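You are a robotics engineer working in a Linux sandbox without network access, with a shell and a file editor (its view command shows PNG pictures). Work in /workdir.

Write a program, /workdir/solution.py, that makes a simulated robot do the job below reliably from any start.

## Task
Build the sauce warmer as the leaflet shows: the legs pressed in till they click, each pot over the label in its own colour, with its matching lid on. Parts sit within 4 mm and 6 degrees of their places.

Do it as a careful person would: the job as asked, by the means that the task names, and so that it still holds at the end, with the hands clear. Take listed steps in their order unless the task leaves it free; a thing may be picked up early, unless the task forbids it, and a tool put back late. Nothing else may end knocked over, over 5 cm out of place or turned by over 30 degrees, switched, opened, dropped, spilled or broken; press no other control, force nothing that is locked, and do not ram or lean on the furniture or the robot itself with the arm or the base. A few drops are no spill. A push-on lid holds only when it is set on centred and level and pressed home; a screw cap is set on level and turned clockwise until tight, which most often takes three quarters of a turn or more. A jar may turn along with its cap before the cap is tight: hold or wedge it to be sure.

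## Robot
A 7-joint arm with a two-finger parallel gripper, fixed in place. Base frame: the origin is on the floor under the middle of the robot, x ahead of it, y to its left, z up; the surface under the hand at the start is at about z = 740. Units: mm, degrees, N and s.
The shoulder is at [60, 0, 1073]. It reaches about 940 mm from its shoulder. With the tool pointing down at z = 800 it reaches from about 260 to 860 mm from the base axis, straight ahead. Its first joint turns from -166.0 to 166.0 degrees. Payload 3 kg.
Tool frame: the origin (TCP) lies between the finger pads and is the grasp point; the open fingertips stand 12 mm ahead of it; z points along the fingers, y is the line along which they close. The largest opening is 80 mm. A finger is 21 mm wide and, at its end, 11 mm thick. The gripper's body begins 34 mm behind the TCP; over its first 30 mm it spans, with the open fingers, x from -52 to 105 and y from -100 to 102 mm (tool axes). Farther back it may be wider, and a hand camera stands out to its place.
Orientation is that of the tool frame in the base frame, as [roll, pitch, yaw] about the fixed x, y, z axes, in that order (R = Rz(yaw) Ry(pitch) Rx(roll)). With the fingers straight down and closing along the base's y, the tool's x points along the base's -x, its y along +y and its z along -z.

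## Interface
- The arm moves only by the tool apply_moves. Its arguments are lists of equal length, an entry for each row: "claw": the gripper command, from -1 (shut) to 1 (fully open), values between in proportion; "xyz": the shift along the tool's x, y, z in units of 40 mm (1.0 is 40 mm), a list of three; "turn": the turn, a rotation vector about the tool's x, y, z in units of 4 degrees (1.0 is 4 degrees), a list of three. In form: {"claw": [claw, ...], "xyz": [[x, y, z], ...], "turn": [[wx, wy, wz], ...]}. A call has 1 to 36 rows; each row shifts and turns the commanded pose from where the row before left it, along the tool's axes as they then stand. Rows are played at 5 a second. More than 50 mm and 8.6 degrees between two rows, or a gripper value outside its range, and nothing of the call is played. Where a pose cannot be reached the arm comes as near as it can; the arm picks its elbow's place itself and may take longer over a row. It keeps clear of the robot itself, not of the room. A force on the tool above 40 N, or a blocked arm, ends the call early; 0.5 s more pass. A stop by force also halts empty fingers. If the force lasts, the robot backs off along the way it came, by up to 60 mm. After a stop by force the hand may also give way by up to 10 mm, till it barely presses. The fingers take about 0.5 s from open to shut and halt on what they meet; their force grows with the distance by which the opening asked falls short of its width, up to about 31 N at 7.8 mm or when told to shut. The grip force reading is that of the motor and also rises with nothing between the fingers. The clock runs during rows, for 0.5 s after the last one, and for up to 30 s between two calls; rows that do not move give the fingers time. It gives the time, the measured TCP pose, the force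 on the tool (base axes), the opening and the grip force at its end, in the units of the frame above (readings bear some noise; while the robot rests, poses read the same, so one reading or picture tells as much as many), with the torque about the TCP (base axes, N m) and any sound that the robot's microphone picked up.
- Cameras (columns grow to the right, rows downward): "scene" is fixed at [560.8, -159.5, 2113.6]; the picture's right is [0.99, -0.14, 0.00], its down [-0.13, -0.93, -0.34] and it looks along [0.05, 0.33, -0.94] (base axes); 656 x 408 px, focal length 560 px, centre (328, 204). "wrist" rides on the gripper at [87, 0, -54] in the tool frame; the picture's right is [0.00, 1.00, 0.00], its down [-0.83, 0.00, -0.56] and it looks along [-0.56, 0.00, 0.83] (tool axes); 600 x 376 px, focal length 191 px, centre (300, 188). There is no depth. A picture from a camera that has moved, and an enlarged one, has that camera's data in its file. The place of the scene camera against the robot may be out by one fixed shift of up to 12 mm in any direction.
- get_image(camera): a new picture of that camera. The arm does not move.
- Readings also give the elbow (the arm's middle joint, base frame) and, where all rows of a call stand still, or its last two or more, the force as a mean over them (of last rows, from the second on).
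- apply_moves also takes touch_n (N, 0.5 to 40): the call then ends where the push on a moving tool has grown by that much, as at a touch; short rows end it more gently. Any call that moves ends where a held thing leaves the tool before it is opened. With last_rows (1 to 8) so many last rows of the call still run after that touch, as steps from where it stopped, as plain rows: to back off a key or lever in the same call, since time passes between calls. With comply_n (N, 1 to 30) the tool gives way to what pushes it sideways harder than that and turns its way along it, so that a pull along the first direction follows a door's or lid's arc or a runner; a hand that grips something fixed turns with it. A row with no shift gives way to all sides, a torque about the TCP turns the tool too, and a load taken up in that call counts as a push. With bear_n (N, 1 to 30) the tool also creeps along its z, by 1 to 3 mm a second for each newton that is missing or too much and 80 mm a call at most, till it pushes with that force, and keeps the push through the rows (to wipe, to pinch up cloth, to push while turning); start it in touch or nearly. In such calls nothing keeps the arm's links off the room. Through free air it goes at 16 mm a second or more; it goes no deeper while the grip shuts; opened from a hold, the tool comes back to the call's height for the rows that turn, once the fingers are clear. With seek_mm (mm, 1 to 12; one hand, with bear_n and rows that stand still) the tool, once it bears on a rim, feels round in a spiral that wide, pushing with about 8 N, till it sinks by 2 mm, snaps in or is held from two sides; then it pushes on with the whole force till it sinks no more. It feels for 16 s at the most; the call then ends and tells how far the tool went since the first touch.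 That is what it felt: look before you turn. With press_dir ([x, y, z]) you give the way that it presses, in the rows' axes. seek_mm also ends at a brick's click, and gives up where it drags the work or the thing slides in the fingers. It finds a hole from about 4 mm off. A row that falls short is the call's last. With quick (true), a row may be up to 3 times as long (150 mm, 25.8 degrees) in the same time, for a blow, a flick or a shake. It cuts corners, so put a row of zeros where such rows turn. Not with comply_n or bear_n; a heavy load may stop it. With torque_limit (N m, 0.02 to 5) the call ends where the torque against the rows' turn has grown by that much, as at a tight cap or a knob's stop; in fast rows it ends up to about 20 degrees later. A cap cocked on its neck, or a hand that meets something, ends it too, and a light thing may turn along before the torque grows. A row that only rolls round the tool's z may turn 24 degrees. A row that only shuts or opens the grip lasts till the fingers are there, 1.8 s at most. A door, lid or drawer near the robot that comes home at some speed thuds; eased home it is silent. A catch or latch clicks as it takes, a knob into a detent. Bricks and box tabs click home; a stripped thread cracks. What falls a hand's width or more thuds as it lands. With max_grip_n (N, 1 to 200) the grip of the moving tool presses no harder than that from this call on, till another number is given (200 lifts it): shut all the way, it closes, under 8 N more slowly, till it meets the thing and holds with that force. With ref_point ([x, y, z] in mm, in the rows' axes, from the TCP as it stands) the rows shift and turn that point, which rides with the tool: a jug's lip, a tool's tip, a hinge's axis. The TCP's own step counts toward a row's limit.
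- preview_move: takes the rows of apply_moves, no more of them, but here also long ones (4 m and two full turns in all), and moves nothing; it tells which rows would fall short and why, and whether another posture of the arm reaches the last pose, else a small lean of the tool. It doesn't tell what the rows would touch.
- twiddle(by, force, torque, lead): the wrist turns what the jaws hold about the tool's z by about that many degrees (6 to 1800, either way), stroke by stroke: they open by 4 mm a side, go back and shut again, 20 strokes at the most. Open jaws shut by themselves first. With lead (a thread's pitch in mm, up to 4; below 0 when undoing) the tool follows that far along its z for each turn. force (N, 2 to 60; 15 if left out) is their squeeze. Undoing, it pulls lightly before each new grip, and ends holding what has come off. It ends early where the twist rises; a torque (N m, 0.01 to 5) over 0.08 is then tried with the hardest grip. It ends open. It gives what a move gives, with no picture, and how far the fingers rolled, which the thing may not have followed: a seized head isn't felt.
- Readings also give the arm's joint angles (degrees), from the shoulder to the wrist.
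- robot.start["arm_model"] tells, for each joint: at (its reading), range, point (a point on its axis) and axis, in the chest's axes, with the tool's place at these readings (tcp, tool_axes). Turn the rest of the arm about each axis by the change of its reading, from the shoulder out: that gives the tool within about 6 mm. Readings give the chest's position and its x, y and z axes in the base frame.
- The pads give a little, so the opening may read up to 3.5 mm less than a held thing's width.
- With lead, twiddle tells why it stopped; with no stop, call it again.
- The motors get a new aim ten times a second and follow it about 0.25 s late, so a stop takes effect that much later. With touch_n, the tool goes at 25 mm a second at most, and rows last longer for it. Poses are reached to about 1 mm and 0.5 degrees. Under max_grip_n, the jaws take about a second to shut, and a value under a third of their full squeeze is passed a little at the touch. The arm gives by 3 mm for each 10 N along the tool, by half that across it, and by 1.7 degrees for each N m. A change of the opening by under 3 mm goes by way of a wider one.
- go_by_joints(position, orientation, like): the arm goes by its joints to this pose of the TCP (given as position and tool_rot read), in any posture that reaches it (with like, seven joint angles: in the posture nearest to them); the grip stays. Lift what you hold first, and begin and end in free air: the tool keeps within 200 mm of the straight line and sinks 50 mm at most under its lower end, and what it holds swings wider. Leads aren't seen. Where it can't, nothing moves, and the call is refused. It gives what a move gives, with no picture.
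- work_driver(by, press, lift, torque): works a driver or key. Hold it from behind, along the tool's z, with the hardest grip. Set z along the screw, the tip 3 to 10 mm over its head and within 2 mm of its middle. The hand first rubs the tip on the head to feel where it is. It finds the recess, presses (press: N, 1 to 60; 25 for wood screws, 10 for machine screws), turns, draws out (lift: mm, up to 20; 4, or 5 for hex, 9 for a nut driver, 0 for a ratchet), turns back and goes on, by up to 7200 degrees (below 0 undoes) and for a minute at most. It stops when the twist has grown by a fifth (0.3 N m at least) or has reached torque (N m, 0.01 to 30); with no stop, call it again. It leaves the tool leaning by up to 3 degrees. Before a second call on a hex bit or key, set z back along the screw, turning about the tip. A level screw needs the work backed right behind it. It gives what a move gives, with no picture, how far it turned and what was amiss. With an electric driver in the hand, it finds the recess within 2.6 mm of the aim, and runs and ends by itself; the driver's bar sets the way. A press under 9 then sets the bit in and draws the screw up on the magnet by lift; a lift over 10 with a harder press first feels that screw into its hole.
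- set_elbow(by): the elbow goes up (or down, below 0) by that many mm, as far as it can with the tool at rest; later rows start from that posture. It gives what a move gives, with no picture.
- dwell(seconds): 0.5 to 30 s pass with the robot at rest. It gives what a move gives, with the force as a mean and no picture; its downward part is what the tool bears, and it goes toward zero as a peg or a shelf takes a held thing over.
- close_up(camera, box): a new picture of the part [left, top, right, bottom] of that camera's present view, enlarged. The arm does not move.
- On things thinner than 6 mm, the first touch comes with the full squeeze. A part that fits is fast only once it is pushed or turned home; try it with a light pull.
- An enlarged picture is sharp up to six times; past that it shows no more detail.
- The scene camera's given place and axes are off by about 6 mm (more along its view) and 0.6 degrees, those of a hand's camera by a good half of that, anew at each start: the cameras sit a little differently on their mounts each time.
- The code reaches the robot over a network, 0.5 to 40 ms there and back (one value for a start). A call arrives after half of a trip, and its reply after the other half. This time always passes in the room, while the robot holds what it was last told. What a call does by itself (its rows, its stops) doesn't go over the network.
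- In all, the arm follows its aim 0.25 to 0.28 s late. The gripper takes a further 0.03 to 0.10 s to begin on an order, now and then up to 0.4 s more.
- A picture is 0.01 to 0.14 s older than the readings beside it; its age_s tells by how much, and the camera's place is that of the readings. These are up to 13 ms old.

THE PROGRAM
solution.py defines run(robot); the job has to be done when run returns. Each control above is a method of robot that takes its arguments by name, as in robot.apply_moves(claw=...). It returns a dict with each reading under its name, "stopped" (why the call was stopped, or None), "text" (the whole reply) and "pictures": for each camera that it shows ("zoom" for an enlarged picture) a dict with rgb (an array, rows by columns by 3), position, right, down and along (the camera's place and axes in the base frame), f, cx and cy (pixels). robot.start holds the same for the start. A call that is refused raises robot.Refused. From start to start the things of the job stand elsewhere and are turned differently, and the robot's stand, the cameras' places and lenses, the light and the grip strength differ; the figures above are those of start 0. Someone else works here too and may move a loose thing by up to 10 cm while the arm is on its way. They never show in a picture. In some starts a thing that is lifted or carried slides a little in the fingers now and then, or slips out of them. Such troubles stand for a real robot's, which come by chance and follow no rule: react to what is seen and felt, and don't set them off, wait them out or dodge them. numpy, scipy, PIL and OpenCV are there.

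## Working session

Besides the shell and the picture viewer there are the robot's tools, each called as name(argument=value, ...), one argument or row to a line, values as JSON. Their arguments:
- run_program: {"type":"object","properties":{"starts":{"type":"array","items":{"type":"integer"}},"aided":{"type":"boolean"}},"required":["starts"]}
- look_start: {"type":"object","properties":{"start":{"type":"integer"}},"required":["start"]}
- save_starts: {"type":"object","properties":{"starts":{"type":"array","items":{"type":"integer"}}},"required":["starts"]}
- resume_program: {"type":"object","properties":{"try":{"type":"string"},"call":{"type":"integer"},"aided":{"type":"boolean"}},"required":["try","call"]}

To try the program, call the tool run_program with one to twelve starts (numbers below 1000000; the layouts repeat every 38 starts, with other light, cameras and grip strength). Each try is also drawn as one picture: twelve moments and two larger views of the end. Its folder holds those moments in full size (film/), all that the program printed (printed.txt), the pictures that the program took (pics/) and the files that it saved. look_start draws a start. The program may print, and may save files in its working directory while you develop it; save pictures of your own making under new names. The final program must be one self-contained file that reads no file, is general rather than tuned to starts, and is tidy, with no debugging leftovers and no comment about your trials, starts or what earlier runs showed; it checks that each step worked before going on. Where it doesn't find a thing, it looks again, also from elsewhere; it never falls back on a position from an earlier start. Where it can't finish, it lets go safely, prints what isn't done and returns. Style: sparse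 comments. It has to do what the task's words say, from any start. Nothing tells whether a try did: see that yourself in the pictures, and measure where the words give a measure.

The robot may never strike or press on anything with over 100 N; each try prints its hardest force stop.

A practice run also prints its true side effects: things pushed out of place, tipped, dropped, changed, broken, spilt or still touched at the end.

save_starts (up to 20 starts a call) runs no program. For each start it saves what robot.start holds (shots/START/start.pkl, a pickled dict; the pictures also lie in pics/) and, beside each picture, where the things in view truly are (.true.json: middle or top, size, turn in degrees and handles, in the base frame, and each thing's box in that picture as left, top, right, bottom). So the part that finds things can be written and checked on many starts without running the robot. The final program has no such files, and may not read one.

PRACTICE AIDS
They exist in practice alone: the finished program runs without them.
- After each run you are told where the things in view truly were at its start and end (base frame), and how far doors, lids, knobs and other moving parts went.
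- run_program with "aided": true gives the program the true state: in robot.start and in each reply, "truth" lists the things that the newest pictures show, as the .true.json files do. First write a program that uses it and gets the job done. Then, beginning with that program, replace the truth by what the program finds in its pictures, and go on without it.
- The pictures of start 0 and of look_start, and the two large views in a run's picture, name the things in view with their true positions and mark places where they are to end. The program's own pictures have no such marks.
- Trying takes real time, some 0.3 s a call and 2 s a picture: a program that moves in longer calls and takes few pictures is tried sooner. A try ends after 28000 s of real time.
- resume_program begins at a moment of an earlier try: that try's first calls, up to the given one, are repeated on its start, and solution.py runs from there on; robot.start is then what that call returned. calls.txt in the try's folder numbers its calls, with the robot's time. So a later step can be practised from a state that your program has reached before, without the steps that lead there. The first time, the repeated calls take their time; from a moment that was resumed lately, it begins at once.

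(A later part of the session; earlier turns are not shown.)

```bash
cd /workdir; cat src/a_geometry.py src/b_views.py
```

```text
"""Builds the sauce warmer: tealights, legs, plate, pots, lids. Units: mm, degrees, N."""
from contextlib import suppress
from copy import copy
from dataclasses import dataclass
from itertools import permutations, product

import cv2
import numpy as np
from scipy.ndimage import gaussian_filter, gaussian_filter1d, map_coordinates
from scipy.optimize import minimize
from scipy.spatial.transform import Rotation

TABLE = 740.0
TRAY_FLOOR, TRAY_RIM = TABLE + 4, TABLE + 14
BASE_TOP = TABLE + 22
SHOULDER = np.array([60.0, 0.0, 1073.0])
COLOURS = ("red", "black", "pink")

# Places on the base, from the middle of its top; the labels lie towards -y.
PITCH, ROW, LABEL_ROW = 82.2, 8.4, -49.8
CORNERS = [(x, y) for x in (-124.2, 124.2) for y in (-34.1, 34.1)]
LEG_SEAT, WELL_SEAT, PLATE_SEAT, POT_SEAT, LID_SEAT = -14.0, -6.0, 78.0, 45.0, 88.0


# ---------------------------------------------------------------- geometry

def pose(x=0.0, y=0.0, z=0.0, yaw=0.0):
    T = np.eye(4)
    c, s = np.cos(np.radians(yaw)), np.sin(np.radians(yaw))
    T[:2, :2] = [[c, -s], [s, c]]
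    T[:3, 3] = x, y, z
    return T


def twist(v):
    """Pose from a shift and a rotation vector."""
    T = np.eye(4)
    T[:3, :3] = Rotation.from_rotvec(v[3:], degrees=True).as_matrix()
    T[:3, 3] = v[:3]
    return T


def pitched(angle):
    return twist([0, 0, 0, 0, angle, 0])


def hand_pose(p, yaw, tilt=0.0):
    """Fingers down, leaning by tilt towards the camera's side, which faces yaw + 180."""
    return pose(*p, yaw) @ pitched(180.0 + tilt)


def inverse(T):
    return np.linalg.inv(T)


def apply(T, points):
    return np.asarray(points, float) @ T[:3, :3].T + T[:3, 3]


def shifted(T, x=0.0, y=0.0, z=0.0):
    return pose(x, y, z) @ T


def yaw_of(T):
    return np.degrees(np.arctan2(T[1, 0], T[0, 0]))


def lean_of(T):
    return np.degrees(np.arccos(np.clip(T[2, 2], -1, 1)))


def heading(T):
    """The way that a thing leans or lies, from its foot to its top."""
    return np.degrees(np.arctan2(T[1, 2], T[0, 2]))


def azimuth(p):
    return np.degrees(np.arctan2(p[1] - SHOULDER[1], p[0] - SHOULDER[0]))


def wrap(angle, low=-180.0):
    return (angle - low) % 360.0 + low


def apart(A, B):
    return np.hypot(*(A[:2, 3] - B[:2, 3]))


def unit(v):
    return v / np.maximum(np.linalg.norm(v, axis=-1, keepdims=True), 1e-9)


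def grid(*axes):
    return np.stack(np.meshgrid(*axes, indexing="ij"), -1).reshape(-1, len(axes)).astype(float)


# ---------------------------------------------------------------- pictures

WOOD = np.array([170.0, 128.0, 90.0])
HUE_STEPS = ((0, 0), (-0.25, 0.39), (-0.44, 0.14), (-0.19, 0.27))   # log red and blue over green: wood, slate, tray, paper


def ramp(x, low, high):
    return np.clip((x - low) / (high - low), 0, 1)


def colour_classes(rgb):
    """Soft colour classes of white-balanced pixels."""
    r, g, b = np.moveaxis(np.log(rgb + 8.0), -1, 0)
    u, v, light = r - g, b - g, rgb.mean(-1)
    neutral = ramp(abs(u), 0.24, 0.15) * ramp(abs(v), 0.28, 0.18)
    green = ramp(u, -0.02, -0.09) * ramp(u, -0.6, -0.45) * ramp(v, 0.03, -0.05) * ramp(v, -0.5, -0.38)
    warm = ramp(u, 0.38, 0.55)
    return {
        "wood": ramp(abs(u - 0.29), 0.2, 0.12) * ramp(v, -0.14, -0.22) * ramp(light, 35, 60),
        "green": green,
        "red": ramp(u, 0.55, 0.8) * ramp(v, 0.08, -0.02),
        "pink": warm * ramp(v, 0.02, 0.12),
        "black": ramp(light, 85, 45) * ramp(abs(u - 0.05), 0.3, 0.2) * ramp(v, -0.16, -0.06) * (1 - green),
        "slate": ramp(light, 140, 100) * ramp(abs(u), 0.2, 0.1) * ramp(v, -0.1, -0.02),
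        "pale": ramp(light, 90, 140) * neutral * (1 - green),
    }


class Eye:
    """What is learnt about the wrist camera: its true seat on the hand and its colour gains."""

    def __init__(self):
        self.mount = np.zeros(6)
        self.gain = np.ones(3)

    def balance(self, views, middle):
        """Sets the gains by the wood: the hue that has the other large surfaces at their known steps from it."""
        points = middle + grid(*[np.arange(-400, 400, 6)] * 2, (0,))[None]
        rgb = np.concatenate([v.sample(v.raw, v.project(points))[v.sees(v.project(points))] for v in views]) + 1.0
        hues = np.log(rgb[:, ::2] / rgb[:, 1:2])
        counts = gaussian_filter(np.histogram2d(*hues.T, bins=151, range=[(-1.51, 1.51)] * 2)[0], 2)
        casts = grid(np.arange(-0.2, 0.8, 0.02), np.arange(-0.9, 0.2, 0.02))
        votes = sum(np.log(map_coordinates(counts, (casts + step + 1.5).T / 0.02, order=1) + 0.1) for step in HUE_STEPS)
        wood = np.linalg.norm(hues - casts[votes.argmax()], axis=1) < 0.1
        if wood.any():
            self.gain = WOOD / np.median(rgb[wood], 0)


class View:
    def __init__(self, picture, eye, tool, gap):
        self.eye, self.tool = eye, tool
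        self.raw = np.asarray(picture["rgb"], np.float32)[..., :3]
        self.f, self.centre = picture["f"], np.array([picture["cx"], picture["cy"]])
        self.given = np.eye(4)
        self.given[:3] = np.column_stack([picture[k] for k in ("right", "down", "along", "position")])
        self.free = np.ones(self.raw.shape[:2], bool)
        self.hide_hand(gap)
        self.known = None

    def camera(self, mount=None):
        return self.given @ twist(self.eye.mount if mount is None else mount)

    def project(self, points, mount=None):
        q = apply(inverse(self.camera(mount)), points)
        return self.centre + self.f * q[..., :2] / np.maximum(q[..., 2:], 1.0)

    def hide(self, points):
        """Leaves out what lies behind the hull of these points."""
        uv = np.clip(self.project(points), -2e4, 2e4).astype(np.int32)
        self.free = cv2.fillConvexPoly(self.free.astype(np.uint8), cv2.convexHull(uv), 0) > 0

    def hide_hand(self, gap):
        m = 1.5 if self.eye.mount.any() else 4.0
        self.hide(apply(self.tool, grid((-32, 32 + m), (-104, 104), (-60, -34 + m))))
        for side in (-1, 1):
            def section(inner, outer, z):
                return grid((-10.5 - m, 10.5 + m), side * (gap / 2 + np.array([inner - m, outer + m])), (z,))
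            self.hide(apply(self.tool, np.vstack([section(0, 11, 12 + m), section(0, 11, -8)])))
            self.hide(apply(self.tool, np.vstack([section(0, 11, -8), section(8, 27, -34)])))

    def without(self, hulls):
        view = copy(self)
        for points in hulls:
            view.hide(points)
        return view

    def vivid(self):
        """The view with its colours raised and its shading played down."""
        view, level = copy(self), np.log(self.raw * self.eye.gain + 8)
        light = level.mean(-1, keepdims=True)
        view.raw = ((100 + 300 * (level - light) + 40 * (light - 4.5)) / self.eye.gain).astype(np.float32)
        return view

    def sample(self, image, uv):
        uv = (uv - 0.5).astype(np.float32)
        return cv2.remap(image, uv[..., 0], uv[..., 1], cv2.INTER_LINEAR)

    def sees(self, uv):
        return self.sample(self.free.astype(np.float32), uv) > 0.99

    def classes(self):
        if self.known is None:
            self.known = colour_classes(cv2.GaussianBlur(self.raw, (0, 0), 0.7) * self.eye.gain.astype(np.float32))
        return self.known

    def grain(self, blur, place):
        """The edges' direction at each pixel, as a vector at twice their angle, blurred by so many mm at that place."""
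        scale = self.f / np.linalg.norm(place - self.camera()[:3, 3])
        level = cv2.GaussianBlur(np.sqrt(self.raw * self.eye.gain + 20).astype(np.float32), (0, 0), max(0.8, scale / 2))
        edge = ((np.gradient(level, axis=0) - 1j * np.gradient(level, axis=1)) ** 2).mean(-1) * self.free
        edge /= abs(edge) + 0.05 / scale
        return cv2.GaussianBlur(np.dstack([edge.real, edge.imag]).astype(np.float32), (0, 0), blur * scale)

    def compare(self, earlier):
        """Adds the class "new": what an earlier picture from the same place didn't show, table and trays apart."""
        marks = grid((-100, 100), (-100, 100), (TABLE,)) + self.tool[:3, 3] * (1, 1, 0)
        warp = cv2.getPerspectiveTransform(*(v.project(marks).astype(np.float32) for v in (earlier, self)))
        now, then = (cv2.GaussianBlur(rgb, (0, 0), 0.7) for rgb in
                     (self.raw, cv2.warpPerspective(earlier.raw, warp, self.free.shape[::-1], borderMode=cv2.BORDER_REPLICATE)))
        then *= np.median((now[self.free] + 1) / (then[self.free] + 1), 0)
        change = np.maximum(now - cv2.dilate(then, None), cv2.erode(then, None) - now).max(-1) / (0.1 * then.mean(-1) + 5)
        known = self.classes()
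        known["new"] = (ramp(change, 0.4, 1.4) * (1 - known["green"]) * (1 - 0.7 * known["wood"])).astype(np.float32)

    def share(self, colour, points):
        """How much of these points has that colour; None if they aren't in view."""
        uv = self.project(points)[None]
        seen = self.sees(uv)
        return float(self.sample(self.classes()[colour], uv)[seen].mean()) if seen.mean() > 0.4 else None

    def shows_wick(self, tealight):
        middle, around = (self.sample(self.raw, self.project(apply(tealight, points))[None]).mean(-1).min()
                          for points in (grid(*[np.arange(-4, 4, 0.3)] * 2, (16.5,)), circle(9, 16)[:, :3]))
        return middle < 0.8 * around


def patch(half_x, half_y, x=0.0, y=0.0):
    return grid(np.linspace(-half_x, half_x, int(half_x) + 1) + x, np.linspace(-half_y, half_y, int(half_y) + 1) + y)


def frame(half_x, half_y, width):
    p = patch(half_x + width, half_y + width)
    return p[(abs(p[:, 0]) >= half_x) | (abs(p[:, 1]) >= half_y)]


def annulus(inner, outer, x=0.0):
    p = patch(outer, outer)
    r = np.hypot(*p.T)
    return p[(r >= inner) & (r <= outer)] + (x, 0)


class Chart:
    """The views' colour classes, merged on level planes."""

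    def __init__(self, views, centre, radius, cell):
        self.views, self.cell = views, cell
        self.origin = np.asarray(centre[:2], float) - radius
        steps = np.arange(0, 2 * radius + 1, cell)
        self.xy = np.stack(np.meshgrid(steps, steps), -1) + self.origin
        self.warps, self.layers = {}, {}

    def layer(self, colour, z):
        if z not in self.warps:
            points = np.dstack([self.xy, np.full(self.xy.shape[:2], z)])
            self.warps[z] = []
            for view in self.views:
                uv, ray = view.project(points), points - view.camera()[:3, 3]
                weight = view.sees(uv) * ray[..., 2] ** 2 / (ray ** 2).sum(-1)
                self.warps[z].append((uv, (weight ** 1.5).astype(np.float32)))
        if (colour, z) not in self.layers:
            total = sum(w * v.sample(sum(v.classes()[c] for c in colour.split("+")), uv)
                        for v, (uv, w) in zip(self.views, self.warps[z]))
            self.layers[colour, z] = total / (sum(w for _, w in self.warps[z]) + 0.01)
        return self.layers[colour, z]

    def response(self, template, yaw):
        total = 0
        for colour, z, points, weight in template:
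            cells = np.rint(points @ pose(yaw=yaw)[:2, :2].T / self.cell).astype(int)
            n = abs(cells).max()
            kernel = np.zeros((2 * n + 1, 2 * n + 1), np.float32)
            np.add.at(kernel, (cells[:, 1] + n, cells[:, 0] + n), weight / len(cells))
            total = total + cv2.filter2D(self.layer(colour, z), -1, kernel, borderType=cv2.BORDER_CONSTANT)
        return total

    def score(self, template, x, y, yaw):
        total = 0.0
        for colour, z, points, weight in template:
            cells = (points @ pose(yaw=yaw)[:2, :2].T + (x, y) - self.origin) / self.cell
            total += weight * map_coordinates(self.layer(colour, z), cells.T[::-1], order=1).mean()
        return total

    def find(self, template, yaws=(0.0,), allowed=True):
        """Best place of a template, a list of (colour, height, points, weight), and its score."""
        best = (-np.inf,)
        for yaw in yaws:
            response = np.where(allowed, self.response(template, yaw), -9.0)
            at = np.unravel_index(response.argmax(), response.shape)
            best = max(best, (response[at], *self.xy[at], yaw))
        if best[0] < 0:
            return pose(*best[1:3], 0, best[3]), 0.0
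        start, step = np.array(best[1:]), np.array([self.cell, self.cell, 2.0])
        options = {"initial_simplex": np.vstack([start, start + np.diag(step)]), "xatol": 0.2, "fatol": 1e-3, "maxfev": 120}
        result = minimize(lambda v: -self.score(template, *v), start, method="Nelder-Mead", options=options,
                          bounds=np.column_stack([start - 4 * step, start + 4 * step]))
        return pose(*result.x[:2], 0, result.x[2] if len(yaws) > 1 else yaws[0]), -result.fun

    def beyond(self, poses, distance):
        mask = np.ones(self.xy.shape[:2], bool)
        for T in poses:
            mask &= np.hypot(*np.moveaxis(self.xy - T[:2, 3], -1, 0)) > distance
        return mask


SHEET = np.array([(x, y) for x, y in patch(132, 42) if np.hypot((x + PITCH / 2) % PITCH - PITCH / 2, y) > 29])
BASE_TEMPLATE = [("slate", BASE_TOP, patch(140, 46, y=13), 0.6), ("slate", BASE_TOP, frame(156, 75, 10), -0.5),
                 ("red+pink", BASE_TOP, patch(118, 7, y=LABEL_ROW), 1.0)]
RAISED_PLATE_TEMPLATE = [("pale", BASE_TOP + PLATE_SEAT + 5, points + (0, ROW), weight)
                         for points, weight in ((SHEET, 0.7), (frame(139, 49, 8), -0.7))]
TRAY_TEMPLATE = [("green", TRAY_RIM - 2, frame(106, 146, 12), 1.0), ("green", TRAY_RIM - 2, frame(122, 162, 12), -1.0)]
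RACK_TEMPLATE = [("wood", TABLE + 26, patch(104, 10), 0.6), ("green", TABLE + 26, patch(104, 10), -0.4),
                 ("green", TABLE + 26, frame(112, 16, 8), 0.4)]
LEAFLET_TEMPLATE = [("pale", TABLE, patch(204, 7, y=10), 1.0), ("pale", TABLE, patch(230, 7, y=-10), -0.6),
                    ("pale", TABLE, np.vstack([patch(9, 6, x, 6) for x in (-226, 226)]), -0.6),
                    ("wood+green", TABLE, patch(230, 20, y=-24), 0.5)]


def plate_template(z):
    holes = np.vstack([annulus(0, 20, k * PITCH) for k in (-1, 0, 1)])
    return [("pale", z, SHEET, 0.5), ("green+wood", z, SHEET, -0.5),
            ("green+wood", z, holes, 0.25), ("green+wood", z, frame(139, 49, 8), 0.25)]


def part_template(kind, colour, floor):
    if kind == "plate":
        return plate_template(floor + 5)
    if kind == "tealight":
        return [("pale", floor + 16, annulus(0, 16), 1.0), ("pale", floor + 16, annulus(22, 28), -1.0)]
    if kind == "lid":
        z = floor + 10
        own = [(colour, z, annulus(0, 24), 0.7), (colour, z, annulus(32, 38), -0.7)]
    else:
        z = floor + 48
        own = [(colour, z, annulus(23, 28), 1.0), (colour, z, annulus(33, 39), -0.7), (colour, z, annulus(0, 18), -0.3)]
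    return own + [("green+wood", z, annulus(0, 25), -0.3), ("green+wood", z, annulus(33, 39), 0.3)]


def stray_templates(kind, colour, floor):
    """Templates for a part that has fallen, each with the turns to try it at."""
    turns = np.arange(0, 180, 8)
    if kind == "leg":
        sides = np.vstack([patch(46, 3, y=y) for y in (-16, 16)])
        standing = [("new", floor + z, points, weight) for z in (20, 50, 80)
                    for points, weight in ((annulus(0, 4), 0.4), (annulus(14, 20), -0.3))]
        return [([("new", floor + 7, patch(46, 3), 1.0), ("new", floor + 7, sides, -0.7)], turns), (standing, (0.0,))]
    if kind == "plate":
        new = [("new", floor + 12, SHEET, 0.5), ("new", floor + 12, frame(145, 55, 10), -0.2)]
        return [(plate_template(floor + 12) + new, turns)]
    z, r = {"tealight": (floor + 14, 13), "pot": (floor + 30, 22), "lid": (floor + 12, 18)}[kind]
    rings = (annulus(0, r), 0.5), (annulus(r + 16, r + 22), -0.3)
    return [([(c, z, points, weight) for c in ("new", colour or "pale") for points, weight in rings], (0.0,))]
```

```bash
cd /workdir; cat src/d_planner.py
```

```text
# ---------------------------------------------------------------- clearance and reach
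# A solid is a row: x, y, yaw, half length, half width, rounding, height of its top, slope of its lean towards y.

def solid(T, half_x, half_y, top, x=0.0, y=0.0, rounding=0.0, lean=0.0):
    return (*apply(T, (x, y, 0))[:2], yaw_of(T), half_x, half_y, rounding, top, lean)


def post(T, radius, top, x=0.0, y=0.0):
    return solid(T, 0, 0, top, x, y, radius)


def distance(points, solid):
    """From points to a solid's side, seen from above."""
    x, y, yaw, half_x, half_y, rounding, _, lean = solid
    c, s, dx, dy = np.cos(np.radians(yaw)), np.sin(np.radians(yaw)), points[..., 0] - x, points[..., 1] - y
    along = abs(c * dx + s * dy) - half_x
    across = (abs(c * dy - s * dx - lean * (points[..., 2] - TABLE)) - half_y) / np.hypot(1, lean)
    return np.hypot(np.maximum(along, 0), np.maximum(across, 0)) + np.minimum(np.maximum(along, across), 0) - rounding


def beads(points, radius):
    return np.column_stack([points, np.full(len(points), radius)])


def shell(xs, ys, zs, radius):
    """Beads lining a box from the inside."""
    p = grid(*(np.linspace(a + radius, b - radius, int(np.ceil((b - a - 2 * radius) / (1.5 * radius))) + 1)
               for a, b in (xs, ys, zs)))
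    return beads(p[((p == p.min(0)) | (p == p.max(0))).any(1)], radius)


HAND = np.vstack([
    shell((-35, 38), (-100, 102), (-52, -34), 8), shell((-52, 50), (-100, 102), (-90, -42), 14),
    shell((-52, 50), (-100, 102), (-130, -80), 22), shell((78, 114), (-16, 16), (-85, -49), 7),
    beads(np.linspace((30, 0, -97), (90, 0, -72), 5), 15), beads([(0, 0, -150), (0, 0, -175)], 46),
    beads([(0, 0, -220)], 54)])
FOREARM = np.array([(0, 0, 58), (80, 0, 55), (80, 80, 45), (45, 160, 55), (0, 240, 62)])
SIGHT = beads(np.linspace((80, 0, -50), (30, 0, -14), 5), 8)
FINGER = np.vstack([shell((-10.5, 10.5), (0, 11), (-8, 12), 2), shell((-10.5, 10.5), (2, 19), (-21, -8), 4),
                    shell((-10.5, 10.5), (6, 27), (-34, -21), 4), shell((-9, 9), (20, 62), (-34, -23), 5.5)])


def fingers(gap):
    finger = FINGER + (0, gap / 2, 0, 0)
    return np.vstack([finger, finger * (1, -1, 1, 1)])


def wrist_of(T):
    """For one pose or many: the wrist's centre, its distance from the shoulder, the last joint's angle."""
    x, y, z, p = np.moveaxis(T[..., :3, :], -1, 0)
    out = p - 207 * z - SHOULDER
    out = unit(out - (out * z).sum(-1, keepdims=True) * z)
    centre = p - 207 * z - 88 * out
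    roll = np.degrees(np.arctan2((out * y).sum(-1), -(out * x).sum(-1)))
    return centre, np.linalg.norm(centre - SHOULDER, axis=-1), wrap(roll, -225.0)


def forearm_to(centre):
    """The forearm's direction with the elbow up."""
    stretch, line = np.linalg.norm(centre - SHOULDER, axis=-1, keepdims=True), unit(centre - SHOULDER)
    dip = np.arccos(np.minimum((stretch ** 2 + 393 ** 2 - 327 ** 2) / (2 * 393 * stretch), 1)) + 0.21
    return line * np.cos(dip) - unit((0, 0, 1) - line[..., 2:] * line) * np.sin(dip)


def bends_of(T):
    """How far the hand is bent down from the forearm, and how far sideways."""
    centre, z = wrist_of(T)[0], T[..., :3, 2]
    forearm, side = forearm_to(centre), unit(np.cross((0, 0, 1), centre - SHOULDER))
    down = np.arctan2((np.cross(forearm, z) * side).sum(-1), (forearm * z).sum(-1))
    return np.degrees(down), np.degrees(np.arcsin(abs((z * side).sum(-1))))


def forearm_beads(poses):
    """Wrist and forearm with the elbow up, fanned out round the tool's axis because the arm picks its own elbow."""
    z, p = poses[:, :3, 2], poses[:, :3, 3]
    side = axle = unit(np.cross((0, 0, 1), p - SHOULDER))
    for _ in range(4):
        forearm = forearm_to(p - 207 * z - 88 * np.cross(z, axle))
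        axle = np.cross(z, forearm)
        axle = unit(axle * np.sign((axle * side).sum(1, keepdims=True)) + 0.03 * side)
    points = []
    for fan in np.radians((-25, 0, 25)):
        turned = axle * np.cos(fan) + np.cross(z, axle) * np.sin(fan)
        centre = p - 207 * z - 88 * np.cross(z, turned)
        points += [centre + across * turned - back * forearm for across, back, _ in FOREARM]
    return np.stack(points, 1), np.tile(FOREARM[:, 2], 3)


def strain(T):
    """0 for an easy pose, growing towards the arm's limits, infinite beyond them."""
    (_, stretch, roll), (down, sideways) = wrist_of(T), bends_of(T)
    radius = np.linalg.norm(T[..., :2, 3] - SHOULDER[:2], axis=-1)
    twisted = np.degrees(np.arctan2(sideways, down + 10))
    reached = (stretch > 230) & (stretch < 714) & (abs(roll + 45) < 151) & (radius > 235) & (down > -22)
    cost = 2.5 * ramp(stretch, 690, 714) + ramp(abs(roll + 45), 120, 150) + 3 * ramp(twisted, 40, 120)
    return np.where(reached, cost, np.inf)


def clearance(poses, gap, solids, load=None):
    """Room between the solids and the hand with its load at each pose. Heights, being surer, count threefold."""
    body = np.vstack([HAND, fingers(gap)] + ([] if load is None else [load]))
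    points, radii = forearm_beads(poses)
    points = np.hstack([body[:, :3] @ poses[:, :3, :3].transpose(0, 2, 1) + poses[:, None, :3, 3], points])
    radii = np.r_[body[:, 3], radii]
    low = points[..., 2] - radii
    room, lowest = np.minimum(low[:, :len(HAND)].min(1) - TRAY_FLOOR - 3, 30.0), low.min(0)
    middle = points.mean(0)
    reach = radii + 30 + 1.2 * np.linalg.norm(points - middle, axis=-1).max(0)
    for thing in solids:
        near = (lowest < thing[6] + 10) & (distance(middle, thing) < reach)
        if near.any():
            level = distance(points[:, near], thing) - radii[near]
            room = np.minimum(room, np.maximum(level, 3 * (low[:, near] - thing[6])).min(1))
    return room


def crowding(room):
    return np.where(room < -1.0, np.inf, 12 * np.exp(-np.maximum(room, -1) / 3.0))


def between(A, B, share):
    """A pose on the way from A to B that turns the hand the way its last joint allows."""
    def split(T):
        yaw = np.degrees(np.arctan2(-T[0, 1], T[1, 1]))
        rest = Rotation.from_matrix((inverse(hand_pose((0, 0, 0), yaw)) @ T)[:3, :3]).as_rotvec(degrees=True)
        roll = wrist_of(T)[2]
        near = azimuth(A[:3, 3]) + wrap(azimuth(T[:3, 3]) - azimuth(A[:3, 3])) - roll
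        return np.r_[T[:3, 3], near + wrap(yaw - near), rest]

    v = split(A) * (1 - share) + split(B) * share
    return hand_pose(v[:3], v[3]) @ twist(np.r_[0, 0, 0, v[4:]])


def path(A, B, step):
    turn = sum(turn_between(between(A, B, k / 4), between(A, B, (k + 1) / 4)) for k in range(4))
    n = int(max(np.linalg.norm(A[:3, 3] - B[:3, 3]) / step, turn / 8)) + 1
    return [between(A, B, (k + 1) / n) for k in range(n)]


def turn_between(A, B):
    return np.degrees(np.arccos(np.clip((np.trace(A[:3, :3].T @ B[:3, :3]) - 1) / 2, -1, 1)))


def brink(table, places):
    """How far these places reach into the strip along the table's edge."""
    return np.array([max(110 - cv2.pointPolygonTest(table, xy.tolist(), True), 0) for xy in places])


def route(A, B, gap, solids, load=None, table=None):
    """Poses along a clear way from A to B, straight or bowed to one side. A load is carried low, and off the table's edge."""
    line = np.array([A] + path(A, B, 30))
    if load is not None:
        line[:, 2, 3] = min(A[2, 3], B[2, 3])
    side = unit(np.cross((0, 0, 1), B[:3, 3] - A[:3, 3]))
    swell = abs(np.sin(np.linspace(0, np.pi, len(line))))[:, None] ** 0.7
    steps = abs(np.subtract.outer(*[np.arange(len(line))] * 2))
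    best = (np.inf, [shifted(T, z=max(1060 - T[2, 3], 0)) for T in (A, B)])
    for bow in (0, 50, -50, 100, -100, 170, -170):
        if 0.2 * abs(bow) >= best[0]:
            break
        poses, needed = line.copy(), np.full(len(line), np.inf)
        poses[:, :3, 3] += bow * swell * side
        for lift in (0, 10, 20, 35, 50, 70, 90, 115, 145, 180, 230, 290):
            blocked = np.flatnonzero(np.isinf(needed))
            if len(blocked):
                raised = shifted(poses[blocked], z=lift)
                needed[blocked[(clearance(raised, gap, solids, load) > 15) & (bends_of(raised)[0] > -5)]] = lift
        if np.isfinite(needed).all():
            lifts = (needed - 45 * np.maximum(steps - 1, 0)).max(1)
            poses[:, 2, 3] += lifts
            for end, T in ((0, A), (-1, B)):
                poses[:, 2, 3] = np.maximum(poses[:, 2, 3], T[2, 3] - 45 * np.maximum(steps[end] - 1, 0))
            stretch, cost = wrist_of(poses)[1], lifts.mean() + 0.2 * abs(bow)
            if load is not None:
                cost += 1.5 * brink(table, poses[:, :2, 3]).mean()
            if stretch.max() < 715 and stretch.min() > 220:
                best = min(best, (cost, list(poses)), key=lambda b: b[0])
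    return best[1] + [B]


# ---------------------------------------------------------------- parts and grips

@dataclass(frozen=True)
class Kind:
    tiers: tuple        # radius and top of each section
    tips: tuple         # heights on the part at which the fingertips may stand, best first
    width: float
    openings: tuple
    middle: float
    rests: tuple        # lean and height of the middle for each way that it can lie
    doubt: tuple        # how loosely such a pose is known
    girths: tuple       # heights at which it can be gripped when it has fallen, and its width there


KINDS = {
    "tealight": Kind(((18.5, 16),), (8.5, 11.0), 36.4, (52, 45), 8, ((30, 16), (90, 18.5)), (4, 4, 4, 6, 6, 0), ((8, 36.4),)),
    "leg": Kind(((6, 104),), (66,), 11.3, (28,), 52, tuple(product((78, 90, 102), (3, 11))), (4, 4, 4, 2, 2, 0),
                tuple(product((52, 40, 64, 28, 80, 16, 6), (12,)))),
    "plate": Kind((), (-10, 1), 29.8, (44,), 2.5, (), (5, 5, 6, 4, 3, 3), ()),
    "pot": Kind(((29, 50),), (39.5,), 56.6, (76, 68), 25, ((20, 31), (54, 16), (82, 27), (165, 31)), (4, 4, 4, 6, 6, 0),
                ((40, 57), (18, 49))),
    "lid": Kind(((27, 12), (8, 30)), (14.5,), 14.7, (34,), 15, ((25, 20), (136, 15), (170, 16)), (4, 4, 4, 6, 6, 0), ((8.5, 53),)),
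}


@dataclass(eq=False)
class Part:
    kind: str
    colour: str
    T: np.ndarray = None
    seat: int = None
    bound_for: np.ndarray = None
    floor: float = TABLE
    misses: int = 0
    bad_grips: tuple = ()

    @property
    def name(self):
        return f"{self.colour} {self.kind}".strip()

    @property
    def fallen(self):
        return self.T is not None and lean_of(self.T) > 35 and self.kind != "plate"

    def solids(self):
        if self.kind == "plate":
            return [solid(self.T, 135, 45, apply(self.T, grid((-135, 135), (-45, 45), (5,)))[:, 2].max())]
        along, slope = pose(*self.T[:3, 3], heading(self.T)), np.hypot(*self.T[:2, 2])
        return [solid(along, top * slope / 2, 0, self.T[2, 3] + max(top * self.T[2, 2], 0) + r * slope, top * slope / 2, 0, r)
                for r, top in KINDS[self.kind].tiers]

    def hull(self, T):
        if self.kind == "plate":
            return apply(T, grid((-137, 137), (-47, 47), (-2, 7)))
        return apply(T, np.vstack([circle(r + 2, z, n=12)[:, :3] for r, top in KINDS[self.kind].tiers for z in (0, top)]))

    def beads(self, held):
        if self.kind == "plate":
            body = shell((-138, 138), (-48, 48), (-8, 12), 10)
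        elif self.kind == "leg":
            body = beads(np.linspace((0, 0, -16), (0, 0, 98), 12), 6)
        else:
            r = KINDS[self.kind].tiers[0][0]
            body = shell((-r, r), (-r, r), (-8, 4), 6) * (0.85, 0.85, 1, 1)
        return np.column_stack([apply(held, body[:, :3]), body[:, 3]])


@dataclass(eq=False)
class Grip:
    local: np.ndarray   # the tool in the part's frame
    width: float
    opening: float
    cost: float
    tool: np.ndarray = None


SIDE_TILTS = (-30, -15, 0, 15, 22, 30, 37, 45)


def tip_drop(tilt):
    return 12 * np.cos(np.radians(tilt)) + 10.5 * abs(np.sin(np.radians(tilt)))


def grips_for(kind):
    spec = KINDS[kind]
    for tilt in (0, 8, 15, 22, 30, 37, 44, -8, -15, -22, -30):
        drop = tip_drop(tilt)
        cost = abs(tilt) / (12 if tilt > 0 else 6) * (2 if kind in ("leg", "plate") else 1)
        if kind == "plate":
            for side, yaw, (i, tip) in product((-1, 1), (0, 180), enumerate(spec.tips)):
                yield Grip(hand_pose((side * PITCH / 2, 0, tip + drop), yaw + 90, tilt), 29.8, 44, cost + 12 * i)
                yield Grip(hand_pose((0, side * 35.5, tip + drop), yaw, tilt), 18.7, 34, cost + 12 * i + 3)
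            continue
        for i, tip in enumerate(spec.tips):
            for j, opening in enumerate(spec.openings):
                yield Grip(hand_pose((0, 0, tip + drop), 0, tilt), spec.width, opening, cost + i * (2 + abs(tilt) / 8) + j)


def turns_of(kind, turning=True):
    if kind == "plate":
        return (0, 180) if turning else (0,)
    return np.arange(0, 360, 5.0)


def likeness(poses, failed):
    return sum(8.0 * ((abs(poses - T) * (1, 1, 1, 0.02)).max((-1, -2)) < 0.3) for T in failed)


def best_pose(place, local, turns, gap, solids, roll=0.0, extra=None, avoid=()):
    """Cheapest tool pose that has local at place, of these turns about the vertical, and its cost."""
    poses = np.array([place @ pose(yaw=turn) @ local for turn in turns])
    cost = strain(poses) + abs(wrist_of(poses)[2] - roll) / 150
    cost += likeness(poses, avoid)
    reached = np.isfinite(cost)
    if reached.any():
        cost[reached] += crowding(clearance(poses[reached], gap, solids, extra))
    return cost.min(), poses[cost.argmin()]


def plan_side_grip(part, solids):
    """Best grip across a fallen part, leaning so that the hand can turn the part as far upright as may be."""
    lean, is_leg, best = lean_of(part.T), part.kind == "leg", (np.inf, None)
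    askew = (0,) if is_leg else np.arange(0, 360, 20) if lean > 172 else (0, -14, 14)
    for (height, width), off, tilt, flip in product(KINDS[part.kind].girths, askew, SIDE_TILTS, (0, 180)):
        tool = pose(*apply(part.T, (0, 0, height)), heading(part.T) + off) @ pitched(tilt) @ hand_pose((0, 0, 0), flip)
        if is_leg:
            tool = shifted(tool @ pose(10.5 * np.sign(tool[2, 0].round(3)), 0, -12), z=-5)
            cost = 0 if height > 70 and lean - tilt < (70 if flip else 55) else 3 + abs(tilt) / 15
            back = 0 if apply(inverse(tool), part.hull(part.T))[:, 2].min() > -34 else np.inf
        else:
            under_palm = -apply(inverse(tool), part.hull(part.T))[:, 2].min() - 34
            back = max(under_palm, (part.floor + 2 + tip_drop(tilt) - tool[2, 3]) / -tool[2, 2], 0)
            tool = tool @ pose(z=-back)
            cost = max(lean - tilt - (55 if flip else 25), 0) / 15 + 3 * (lean < 172 and off != 0)
        cost += abs(tilt) / 60 + back / 10 + strain(tool) + likeness(tool, part.bad_grips)
        for opening in (width + 18, width + 10) if back < 10 and cost < best[0] else ():
            total = cost + (opening < width + 12) + crowding(clearance(tool[None], opening, solids, fingers(width))[0])
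            best = min(best, (total, Grip(None, width, opening, total, tool)), key=lambda o: o[0])
    return best


def plan_upturn(part, held, gap, spot, solids):
    """The hand's pose that sets a fallen part on the spot as nearly upright as there is room for."""
    upright = np.degrees(np.arctan2(held[0, 2], -held[2, 2]))
    for tilt, drop in product(np.linspace(np.clip(upright, -60, 60), 0, 11), (0, 6)):
        local = hand_pose((0, 0, 0), 0, tilt)
        x, y, _ = -apply(local @ held, (0, 0, KINDS[part.kind].middle))
        z = max(drop - part.hull(local @ held)[:, 2].min(), tip_drop(tilt) + 1)
        cost, tool = best_pose(spot, shifted(local, x, y, z), turns_of(part.kind), gap, solids)
        if cost < 6:
            break
    return tool if np.isfinite(cost) else None


def lying_legs(spot):
    return [Part("leg", "", spot @ pose(z=6, yaw=yaw) @ pitched(90) @ pose(z=-52)) for yaw in range(0, 360, 30)]


def plan_leg_upturn(held, gap, spot, solids):
    """The hand's pose that stands a leg on the spot, or else lays it there ready for a better grip."""
    cost, tool = best_pose(spot, inverse(held), turns_of("leg"), gap, solids)
    if cost < 6 and lean_of(held) > 108:
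        return tool
    options = []
    for leg in lying_legs(spot):
        cost, tool = best_pose(leg.T, inverse(held), (0,), gap, solids)
        options.append((cost + 3 * plan_side_grip(leg, solids)[0], tool))
    cost, tool = min(options, key=lambda o: o[0])
    return tool if np.isfinite(cost) else None


def plan_grip(part, seat, solids):
    """Best grip that can both take the part where it lies and, if seat is given, put it there."""
    if part.fallen:
        return plan_side_grip(part, solids)
    best = (np.inf, None)
    for grip in sorted(grips_for(part.kind), key=lambda g: g.cost):
        if grip.cost >= best[0]:
            break
        cost, grip.tool = best_pose(part.T, grip.local, turns_of(part.kind, False), grip.opening, solids,
                                    extra=np.vstack([SIGHT, fingers(grip.width)]), avoid=part.bad_grips)
        if seat is not None and cost + grip.cost < best[0]:
            cost += best_pose(seat, grip.local, turns_of(part.kind), grip.width + 10, solids, wrist_of(grip.tool)[2])[0]
        best = min(best, (cost + grip.cost, grip), key=lambda o: o[0])
    return best


class World:
    def __init__(self):
        self.base = self.rack = self.leaflet = self.table = None
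        self.trays, self.labels, self.wary = [], COLOURS, False
        self.parts = [Part(kind, "") for kind in ["plate"] + ["leg"] * 4 + ["tealight"] * 3]
        self.parts += [Part(kind, colour) for kind in ("lid", "pot") for colour in COLOURS]

    def every(self, kind, colour=None):
        return [p for p in self.parts if p.kind == kind and colour in (None, p.colour)]

    def seated(self, kind):
        return {p.seat: p for p in self.every(kind) if p.seat is not None}

    def on_base(self, xy, margin=0):
        return (abs((xy - self.base[:2, 3]) @ self.base[:2, :2]) < np.add((145, 63.5), margin)).all(-1)

    def covered(self):
        """Hulls of the base and the seated plate."""
        return [apply(self.base, grid((-147, 147), (-66, 66), (-22, 1)))] + [p.hull(p.T) for p in self.seated("plate").values()]

    def holes(self):
        """Hulls of the holes in the seated plate."""
        return [apply(p.T, circle(26, 5, k * PITCH)[:, :3]) for p in self.seated("plate").values() for k in (-1, 0, 1)]

    def floor(self, T):
        """Height of what lies under a place."""
        if self.on_base(T[:2, 3]):
            return BASE_TOP + (PLATE_SEAT + 5) * (bool(self.seated("plate")) and T[2, 3] > BASE_TOP + 50)
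        inside = any((abs((inverse(tray) @ T)[:2, 3]) < (116, 156)).all() for tray in self.trays)
        return TRAY_FLOOR if inside else TABLE

    def seat(self, kind, k, measured=True):
        x = (k - 1) * PITCH
        if kind == "leg":
            return self.base @ pose(CORNERS[k][0], CORNERS[k][1] + ROW, LEG_SEAT)
        if kind == "plate":
            return self.base @ pose(0, ROW, PLATE_SEAT)
        place = self.base @ pose(x, ROW, {"tealight": WELL_SEAT, "pot": POT_SEAT, "lid": LID_SEAT}[kind])
        if measured and kind == "pot" and self.seated("plate"):
            holes = [self.seated("plate")[0].T @ pose(s * x) for s in (-1, 1)]
            place[:2, 3] = (place + min(holes, key=lambda hole: apart(hole, place)))[:2, 3] / 2
        if measured and kind == "lid" and k in self.seated("pot"):
            place[:2, 3] = (place + self.seated("pot")[k].T)[:2, 3] / 2
        return place

    def loose(self, *kinds):
        return [p for p in self.parts if p.kind in kinds and p.seat is None and p.T is not None]

    def lost(self, *kinds):
        return [p for p in self.parts if p.kind in kinds and p.T is None]

    def move_warmer(self, change):
        self.base = change @ self.base
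        for part in self.parts:
            if part.seat is not None:
                part.T = change @ part.T

    def solids(self, *without, finished=False):
        found = []
        if self.base is not None:
            found.append(solid(self.base, 145, 63.5, BASE_TOP))
        if self.rack is not None:
            found.append(solid(self.rack, 110, 13, self.rack[2, 3]))
        if self.leaflet is not None:
            found += [solid(self.leaflet, 212, 60, TABLE + 270, y=57, lean=0.5), solid(self.leaflet, 1500, 50, 2000, y=245)]
        for tray in self.trays:
            found += [solid(tray, 3, 160, TRAY_RIM, x=s * 117.5) for s in (-1, 1)]
            found += [solid(tray, 120, 3, TRAY_RIM, y=s * 157.5) for s in (-1, 1)]
        for part in self.parts:
            if part not in without and part.T is not None:
                found += part.solids()
        if self.wary:
            found.append(solid(self.base, 150, 70, BASE_TOP + 150))
        if finished:
            found.append(solid(self.base, 135, 45, BASE_TOP + 90, y=ROW))
            found += [s for k in range(3) for kind in ("pot", "lid") for s in Part(kind, "", self.seat(kind, k, False)).solids()]
        return np.array(found).reshape(-1, 8)
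```

```bash
cd /workdir; cat src/c_edges.py; python3 build.py final; wc solution.py; cat x_slip.py
```

```text
# ---------------------------------------------------------------- edge fitting
# An outline has a row for each edge point: place, tangent, outward direction, the sign of the step in
# brightness going outward (0: any), the side it shows on (1: near, -1: far, 0: all), and its rounding.
FLANK = 2

def rows(places, tangents, normals, step, side, rounding=0.0):
    n = len(places)
    columns = [np.broadcast_to(c, (n, 3)) for c in (places, tangents, normals)]
    return np.hstack(columns + [np.tile((step, side, rounding), (n, 1))])


def circle(r, z, x=0.0, y=0.0, step=0, side=0, rounding=0.0, n=40):
    a = np.linspace(0, 2 * np.pi, n, endpoint=False)
    out = np.column_stack([np.cos(a), np.sin(a), 0 * a])
    return rows((x, y, z) + r * out, np.cross((0, 0, 1), out), out, step, side, rounding)


def flanks(r, low, high, n=14, taper=0.0):
    """The two silhouette lines of an upright cylinder or cone; facing() puts them where an eye sees them."""
    places = np.linspace((r, 0, low), (r - taper * (high - low), 0, high), n)
    return np.vstack([rows(places, (-taper, 0, 1), (0, s, 0), 0, FLANK) for s in (-1, 1)])


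def rim(r, z, face, n=32):
    """The edge of a cylinder's top (face 1) or bottom (face -1), for a view from any side."""
    near = circle(r, z, side=1, n=n)
    return np.vstack([near, rows(near[:, :3], near[:, 3:6], (0, 0, face), 0, 1)])


def facing(outline, eye):
    """The part of an outline that shows from there."""
    outline = outline.copy()
    flank = outline[:, 10] == FLANK
    r, side = outline[flank, 0], outline[flank, 7]
    angle = np.arctan2(eye[1], eye[0]) + side * np.arccos(np.minimum(r / np.hypot(*eye[:2]), 1))
    outline[flank, 6:8] = np.column_stack([np.cos(angle), np.sin(angle)])
    outline[flank, :2] = outline[flank, 6:8] * r[:, None]
    outline[flank, 3:5] = outline[flank, 6:8] * outline[flank, 3:4]
    return outline[flank | (((eye - outline[:, :3]) * outline[:, 6:9]).sum(1) * outline[:, 10] >= 0)]


def rectangle(half_x, half_y, z, x=0.0, y=0.0, step=0, side=0, spacing=5.0):
    parts = []
    for out, depth, half in (((1, 0, 0), half_x, half_y), ((0, 1, 0), half_y, half_x)):
        along = np.linspace(-0.85, 0.85, max(5, int(2 * half / spacing)))[:, None] * half
        for normal in (np.array(out), -np.array(out)):
            tangent = np.cross((0, 0, 1), normal)
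            parts.append(rows((x, y, z) + normal * depth + along * tangent, tangent, normal, step, side))
    return np.vstack(parts)


def base_outline(holes=range(4), wells=range(3)):
    parts = [rectangle(145, 63.5, 0, step=1, side=-1, spacing=9)]
    parts += [rectangle(39.5, 10.25, 0, k * PITCH, LABEL_ROW, step=-1) for k in (-1, 0, 1)]
    parts += [circle(6.25, 0, CORNERS[k][0], CORNERS[k][1] + ROW, step=1, n=32) for k in holes]
    parts += [circle(20, 0, (k - 1) * PITCH, ROW, step=1) for k in wells]
    return np.vstack(parts)


def plate_outline(holes=range(3), pins=True):
    parts = [rectangle(135, 45, 5, spacing=6)] + [circle(26, 5, (k - 1) * PITCH, n=48) for k in holes]
    return np.vstack(parts + [circle(4.25, 5, x, y, n=12) for x, y in CORNERS if pins])


BAR = rectangle(48, 6, 0, spacing=1.2)
RACK_PLACES = (-90.0, -30.0, 30.0, 90.0)
RACK_OUTLINE = np.vstack([rectangle(110, 13, 0, side=-1)] + [circle(7, 0, x, step=1, n=24) for x in RACK_PLACES])
LEG_TOP = np.vstack([circle(5.9, 91.3, step=-1, side=1), flanks(3.6, 94, 98.5, 2), flanks(3.3, 100.2, 103, 4, 0.5),
                     circle(1.3, 104, side=-1, n=12)])
OUTLINES = {
    "tealight": np.vstack([circle(18.8, 16.2, side=-1, n=60), circle(18.8, 15.5, side=1, n=60)]),
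    "pot": np.vstack([circle(22, 50, n=60), circle(28.4, 48.9, side=-1, rounding=0.5), circle(29, 39, side=1),
                      circle(24.9, 4.6, side=1)]),
    "lid": np.vstack([circle(26.9, 10.4, side=-1, n=60), circle(26.8, 7.1, side=1, n=60), circle(6.3, 30.5, n=20),
                      circle(7.9, 28.8, side=-1, n=20)]),
    "leg": np.vstack([LEG_TOP, flanks(6, 22, 84, 10)]),
    "plate": plate_outline(),
}
ALL_ROUND = {
    "tealight": np.vstack([rim(18.75, 15.9, 1), rim(18.5, 0.2, -1), flanks(18.5, 2, 14, 6)]),
    "pot": np.vstack([rim(28.6, 49, 1), rim(22, 50, 1)[32:], circle(29, 39, side=1), rim(24.6, 0.5, -1), flanks(25, 5, 34, 10),
                      flanks(29, 40, 47, 4)]),
    "lid": np.vstack([rim(26.9, 10.2, 1), rim(26.8, 7.1, -1), rim(7.5, 29.5, 1, 12), rim(21, 0.3, -1)[32:]]),
    "leg": np.vstack([flanks(6, 3, 89, 24), flanks(3.6, 93, 98.5, 9), flanks(3.3, 100.2, 103, 5, 0.5), rim(5.6, 0, -1, 16),
                      rim(5.8, 91.6, 1, 16)]),
}


class Scan:
    """Edge strength across each visible point of an outline in one view, over +-width mm."""

    def __init__(self, view, outline, T, width, mount=None):
        self.view = view
        camera = view.camera(mount)
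        outline = facing(outline, apply(inverse(T), camera[:3, 3]))
        at = lambda d: view.project(apply(T, outline[:, :3] + d), mount)
        uv = at(0)
        normal = unit(at(0.1 * outline[:, 3:6]) - uv) @ [[0, 1], [-1, 0]]
        normal *= np.sign(((at(0.1 * outline[:, 6:9]) - uv) * normal).sum(1))[:, None]
        mm = np.maximum(apply(inverse(camera) @ T, outline[:, :3])[:, 2], 1.0) / view.f
        typical = np.median(mm)
        self.step = max(typical / 2, width / 40)
        blur = max(0.9 * typical, 0.25, width / 12)
        reach, margin = int(max(width, 1.5 * typical) / self.step) + 1, int(2 * blur / self.step) + 1
        offsets = np.arange(-reach - margin, reach + margin + 1) * self.step
        path = uv[:, None] + normal[:, None] * ((offsets + outline[:, 11:]) / mm[:, None])[..., None]
        seen = view.sees(path)
        keep = seen[:, reach + margin]
        colour = view.sample(view.raw, path) * view.eye.gain
        slope = gaussian_filter1d(colour, blur / self.step, axis=1, order=1) * (2.5 * blur / self.step)
        strength = np.where(outline[:, 9:10] == 0, np.sqrt((slope ** 2).mean(-1)), slope.mean(-1) * outline[:, 9:10])
        strength /= np.sqrt(colour.mean((1, 2)) + 20)[:, None]
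        clear = cv2.erode(seen.astype(np.uint8), np.ones((1, 2 * margin + 1), np.uint8))
        self.strength = np.maximum(strength * clear, 0)[keep, margin:-margin]
        self.offsets = offsets[margin:-margin]
        self.points, self.uv, self.across = outline[keep, :3], uv[keep], (normal * mm[:, None])[keep]
        self.pixel = typical

    def moved(self, T, mount):
        return ((self.view.project(apply(T, self.points), mount) - self.uv) * self.across).sum(1)

    def edges(self):
        """Offset and weight of the likeliest edge at each point."""
        s = self.strength
        peaks = (s[:, 1:-1] >= s[:, :-2]) & (s[:, 1:-1] > s[:, 2:])
        nearness = 1 - 0.6 * (self.offsets[1:-1] / self.offsets[-1]) ** 2
        k = (s[:, 1:-1] * peaks * nearness).argmax(1)
        i = np.arange(len(s))
        a, b, c = s[i, k], s[i, k + 1], s[i, k + 2]
        offset = self.offsets[k + 1] + self.step * np.clip(0.5 * (a - c) / (a - 2 * b + c - 1e-9), -1, 1)
        return offset, peaks[i, k] * ramp(b, 0.25, 1.2)

    def votes(self, shifts):
        k = np.clip(np.rint((shifts - self.offsets[0]) / self.step).astype(int), -1, len(self.offsets))
        return np.pad(np.tanh(self.strength / 1.5), ((0, 0), (0, 1)))[np.arange(len(k))[:, None], k].sum(0)


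def fit(views, outline, start, spread, search=0.0, widths=(3.0, 2.0, 1.2, 1.0), calibrate=False):
    """Moves an outline onto the views' edges; returns its pose and the share of it that was found.

    spread is the doubt in each of the six freedoms of start (0: fixed). With search, shifts up to
    that size, and turns in proportion, are tried first. With calibrate, the camera's seat on the hand is fitted as well.
    """
    if not views:
        return start, 0.0
    eye = views[0].eye
    spread = np.r_[spread, (3, 3, 3, 0.5, 0.5, 0.5) if calibrate else np.zeros(6)]
    free = np.flatnonzero(spread)
    x = np.r_[np.zeros(6), eye.mount]

    def linearise(width):
        scans = [Scan(v, outline, start @ twist(x[:6]), width, x[6:]) for v in views]
        scans = [s for s in scans if len(s.points) > 3]
        if not scans:
            return scans, None
        nudged = [x + 0.02 * np.eye(12)[k] for k in free]
        return scans, [np.column_stack([s.moved(start @ twist(n[:6]), n[6:]) / 0.02 for n in nudged]) for s in scans]

    if search:
        box = spread * search / spread[:3].max()
        scans, slopes = linearise(1.2 * search + 0.7 * np.radians(box[3:6].max()) * abs(outline[:, :3]).max())
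        dice, best = np.random.default_rng(0), np.zeros((1, len(free)))
        for scale in (1.0, 0.3, 0.2, 0.1, 0.05) if scans else ():
            trials = np.repeat(best, 200 * len(free) ** 2 // len(best), 0)
            trials = np.clip(trials + scale * box[free] * dice.uniform(-1, 1, trials.shape), -box[free], box[free])
            best = trials[np.argsort(-sum(s.votes(J @ trials.T) for s, J in zip(scans, slopes)))[:40]]
        x[free] += best[0]
    found = 0.0
    for width in widths:
        scans, slopes = linearise(width)
        if not scans:
            return start, 0.0
        offset, weight = (np.concatenate(c) for c in zip(*(s.edges() for s in scans)))
        pixel = np.concatenate([np.full(len(s.points), s.pixel) for s in scans])
        J, change, prior = np.vstack(slopes), np.zeros(len(free)), 1 / spread[free] ** 2
        noise = np.hypot(0.15, 0.3 * pixel)
        for _ in range(6):
            w = 0.3 * weight / noise ** 2 / (1 + ((offset - J @ change) / np.maximum(noise, width / 4)) ** 2)
            change = np.linalg.solve(J.T * w @ J + np.diag(prior), J.T @ (w * offset) - prior * x[free])
        x[free] += change
        found = float(np.mean(weight * (abs(offset - J @ change) < 2.5 * noise)))
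    if calibrate:
        eye.mount = x[6:]
    return start @ twist(x[:6]), found


def fit_about(pivot, views, outline, start, *args):
    """Like fit, with the turns taken about a point of the outline's frame."""
    T, found = fit(views, outline - np.pad(pivot, (0, 9)), start @ pose(*pivot), *args)
    return T @ inverse(pose(*pivot)), found


def search_widely(views, outline, place, box):
    """The pose, within a wide box of shifts and turns round a place, that has most edges along the outline."""
    dice, best = np.random.default_rng(0), np.zeros((1, 6))
    segments = outline[::4, :3], outline[::4, :3] + outline[::4, 3:6]
    for scale, blur in ((1, 7), (0.3, 7), (0.15, 6), (0.1, 4), (0.05, 3), (0.03, 2)):
        trials = np.repeat(best, 16000 // len(best), 0) + scale * dice.uniform(-1, 1, (16000, 6)) * box
        turns, votes = Rotation.from_euler("xyz", trials[:, 3:], degrees=True).as_matrix(), 0
        ends = [points @ turns.transpose(0, 2, 1) + trials[:, None, :3] + place for points in segments]
        for view in views:
            uv, ahead = (view.project(points) for points in ends)
            (x, y), (c, s) = np.moveaxis(unit(ahead - uv), -1, 0), np.moveaxis(view.sample(view.grain(blur, place), uv), -1, 0)
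            votes = votes + (c * (x * x - y * y) + 2 * s * x * y).sum(1)
        order = np.argsort(-votes)
        best = trials[order[:200]]
    T = pose(*place + best[0, :3])
    T[:3, :3] = turns[order[0]]
    return T


LEVEL = np.array([5, 5, 0, 0, 0, 3.0])
STANDING = np.array([5, 5, 0, 0, 0, 0.0])
LEANING = np.array([0.8, 0.8, 0, 4, 4, 0])
long 1272 136
long 1317 134
 1782 10849 86949 solution.py


# lets go of parts at a random moment of a carry, to practise the recovery
_bring=Job.bring
def _bring2(j,target,height):
    p=j.load; a=j.arm
    if not hasattr(j,'rng'): j.rng=np.random.default_rng(int(abs(j.world.base[0,3])*1000)); j.dropped=[]
    if p.kind not in DROPS or p in j.dropped or j.subject is not p or j.rng.uniform()>DROPS[p.kind]: return _bring(j,target,height)
    j.dropped.append(p)
    def travel(goal,rest=2):
        solids=np.vstack([j.world.solids(p)]+[post(q.T,75,q.solids()[-1][6]) for q in j.world.loose(*SMALL) if q is not p])
        a.lift_elbow(); R=route(a.aim,goal,a.gap,solids,p.beads(j.held),j.world.table)
        P=[T for A,B in zip([a.aim]+R,R) if not np.allclose(A,B) for T in path(A,B,35)]
        n=int(j.rng.integers(0,len(P))); P=(P+[P[-1]]*3)[:n+3]
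        S=[inverse(A)@B for A,B in zip([a.aim]+P,P)]; op=(j.grip.width+8)/40-1
        rep=a.robot.apply_moves(claw=[-1]*n+[op]*3,xyz=[(s[:3,3]/40).tolist() for s in S],turn=[(Rotation.from_matrix(s[:3,:3]).as_rotvec(degrees=True)/4).tolist() for s in S])
        a.read(rep); a.aim=a.tool.copy() if rep['stopped'] else P[-1]; a.claw=op
        log('DROP',p.name,n,'of',len(R),P[n][:3,3]); raise Setback('dropped on purpose')
    j.travel=travel
    try: return _bring(j,target,height)
    finally: del j.travel
Job.bring=_bring2
def _build(self):
    fails=0; last=None
    for _ in range(40):
        try:
            self.survey()
            while self.remaining(): self.do_step(*self.remaining()[0])
            return True
        except Setback as setback:
            log("SETBACK", setback); step=self.remaining()[0] if self.remaining() else None
            fails=fails+1 if step==last else 1; last=step
            self.free_hand()
            part, self.subject = self.subject, None
            if part is not None and part.seat is None: part.T, part.misses = None, part.misses + 1
            if fails>=5:
                if step is None: return False
                log('GIVEUP',step); print('gave up',step)
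                if step[0] in('leg','plate'): return False
                for s in [step]+[('lid',step[1])]*(step[0]=='pot'):
                    STEPS.remove(s); L=[q for q in self.world.lost(s[0]) if q.colour==self.colour_for(*s)]
                    if L: self.world.parts.remove(L[0])
    return False
Job.build=_build
DROPS={'leg':.5}
del STEPS[7:]
```

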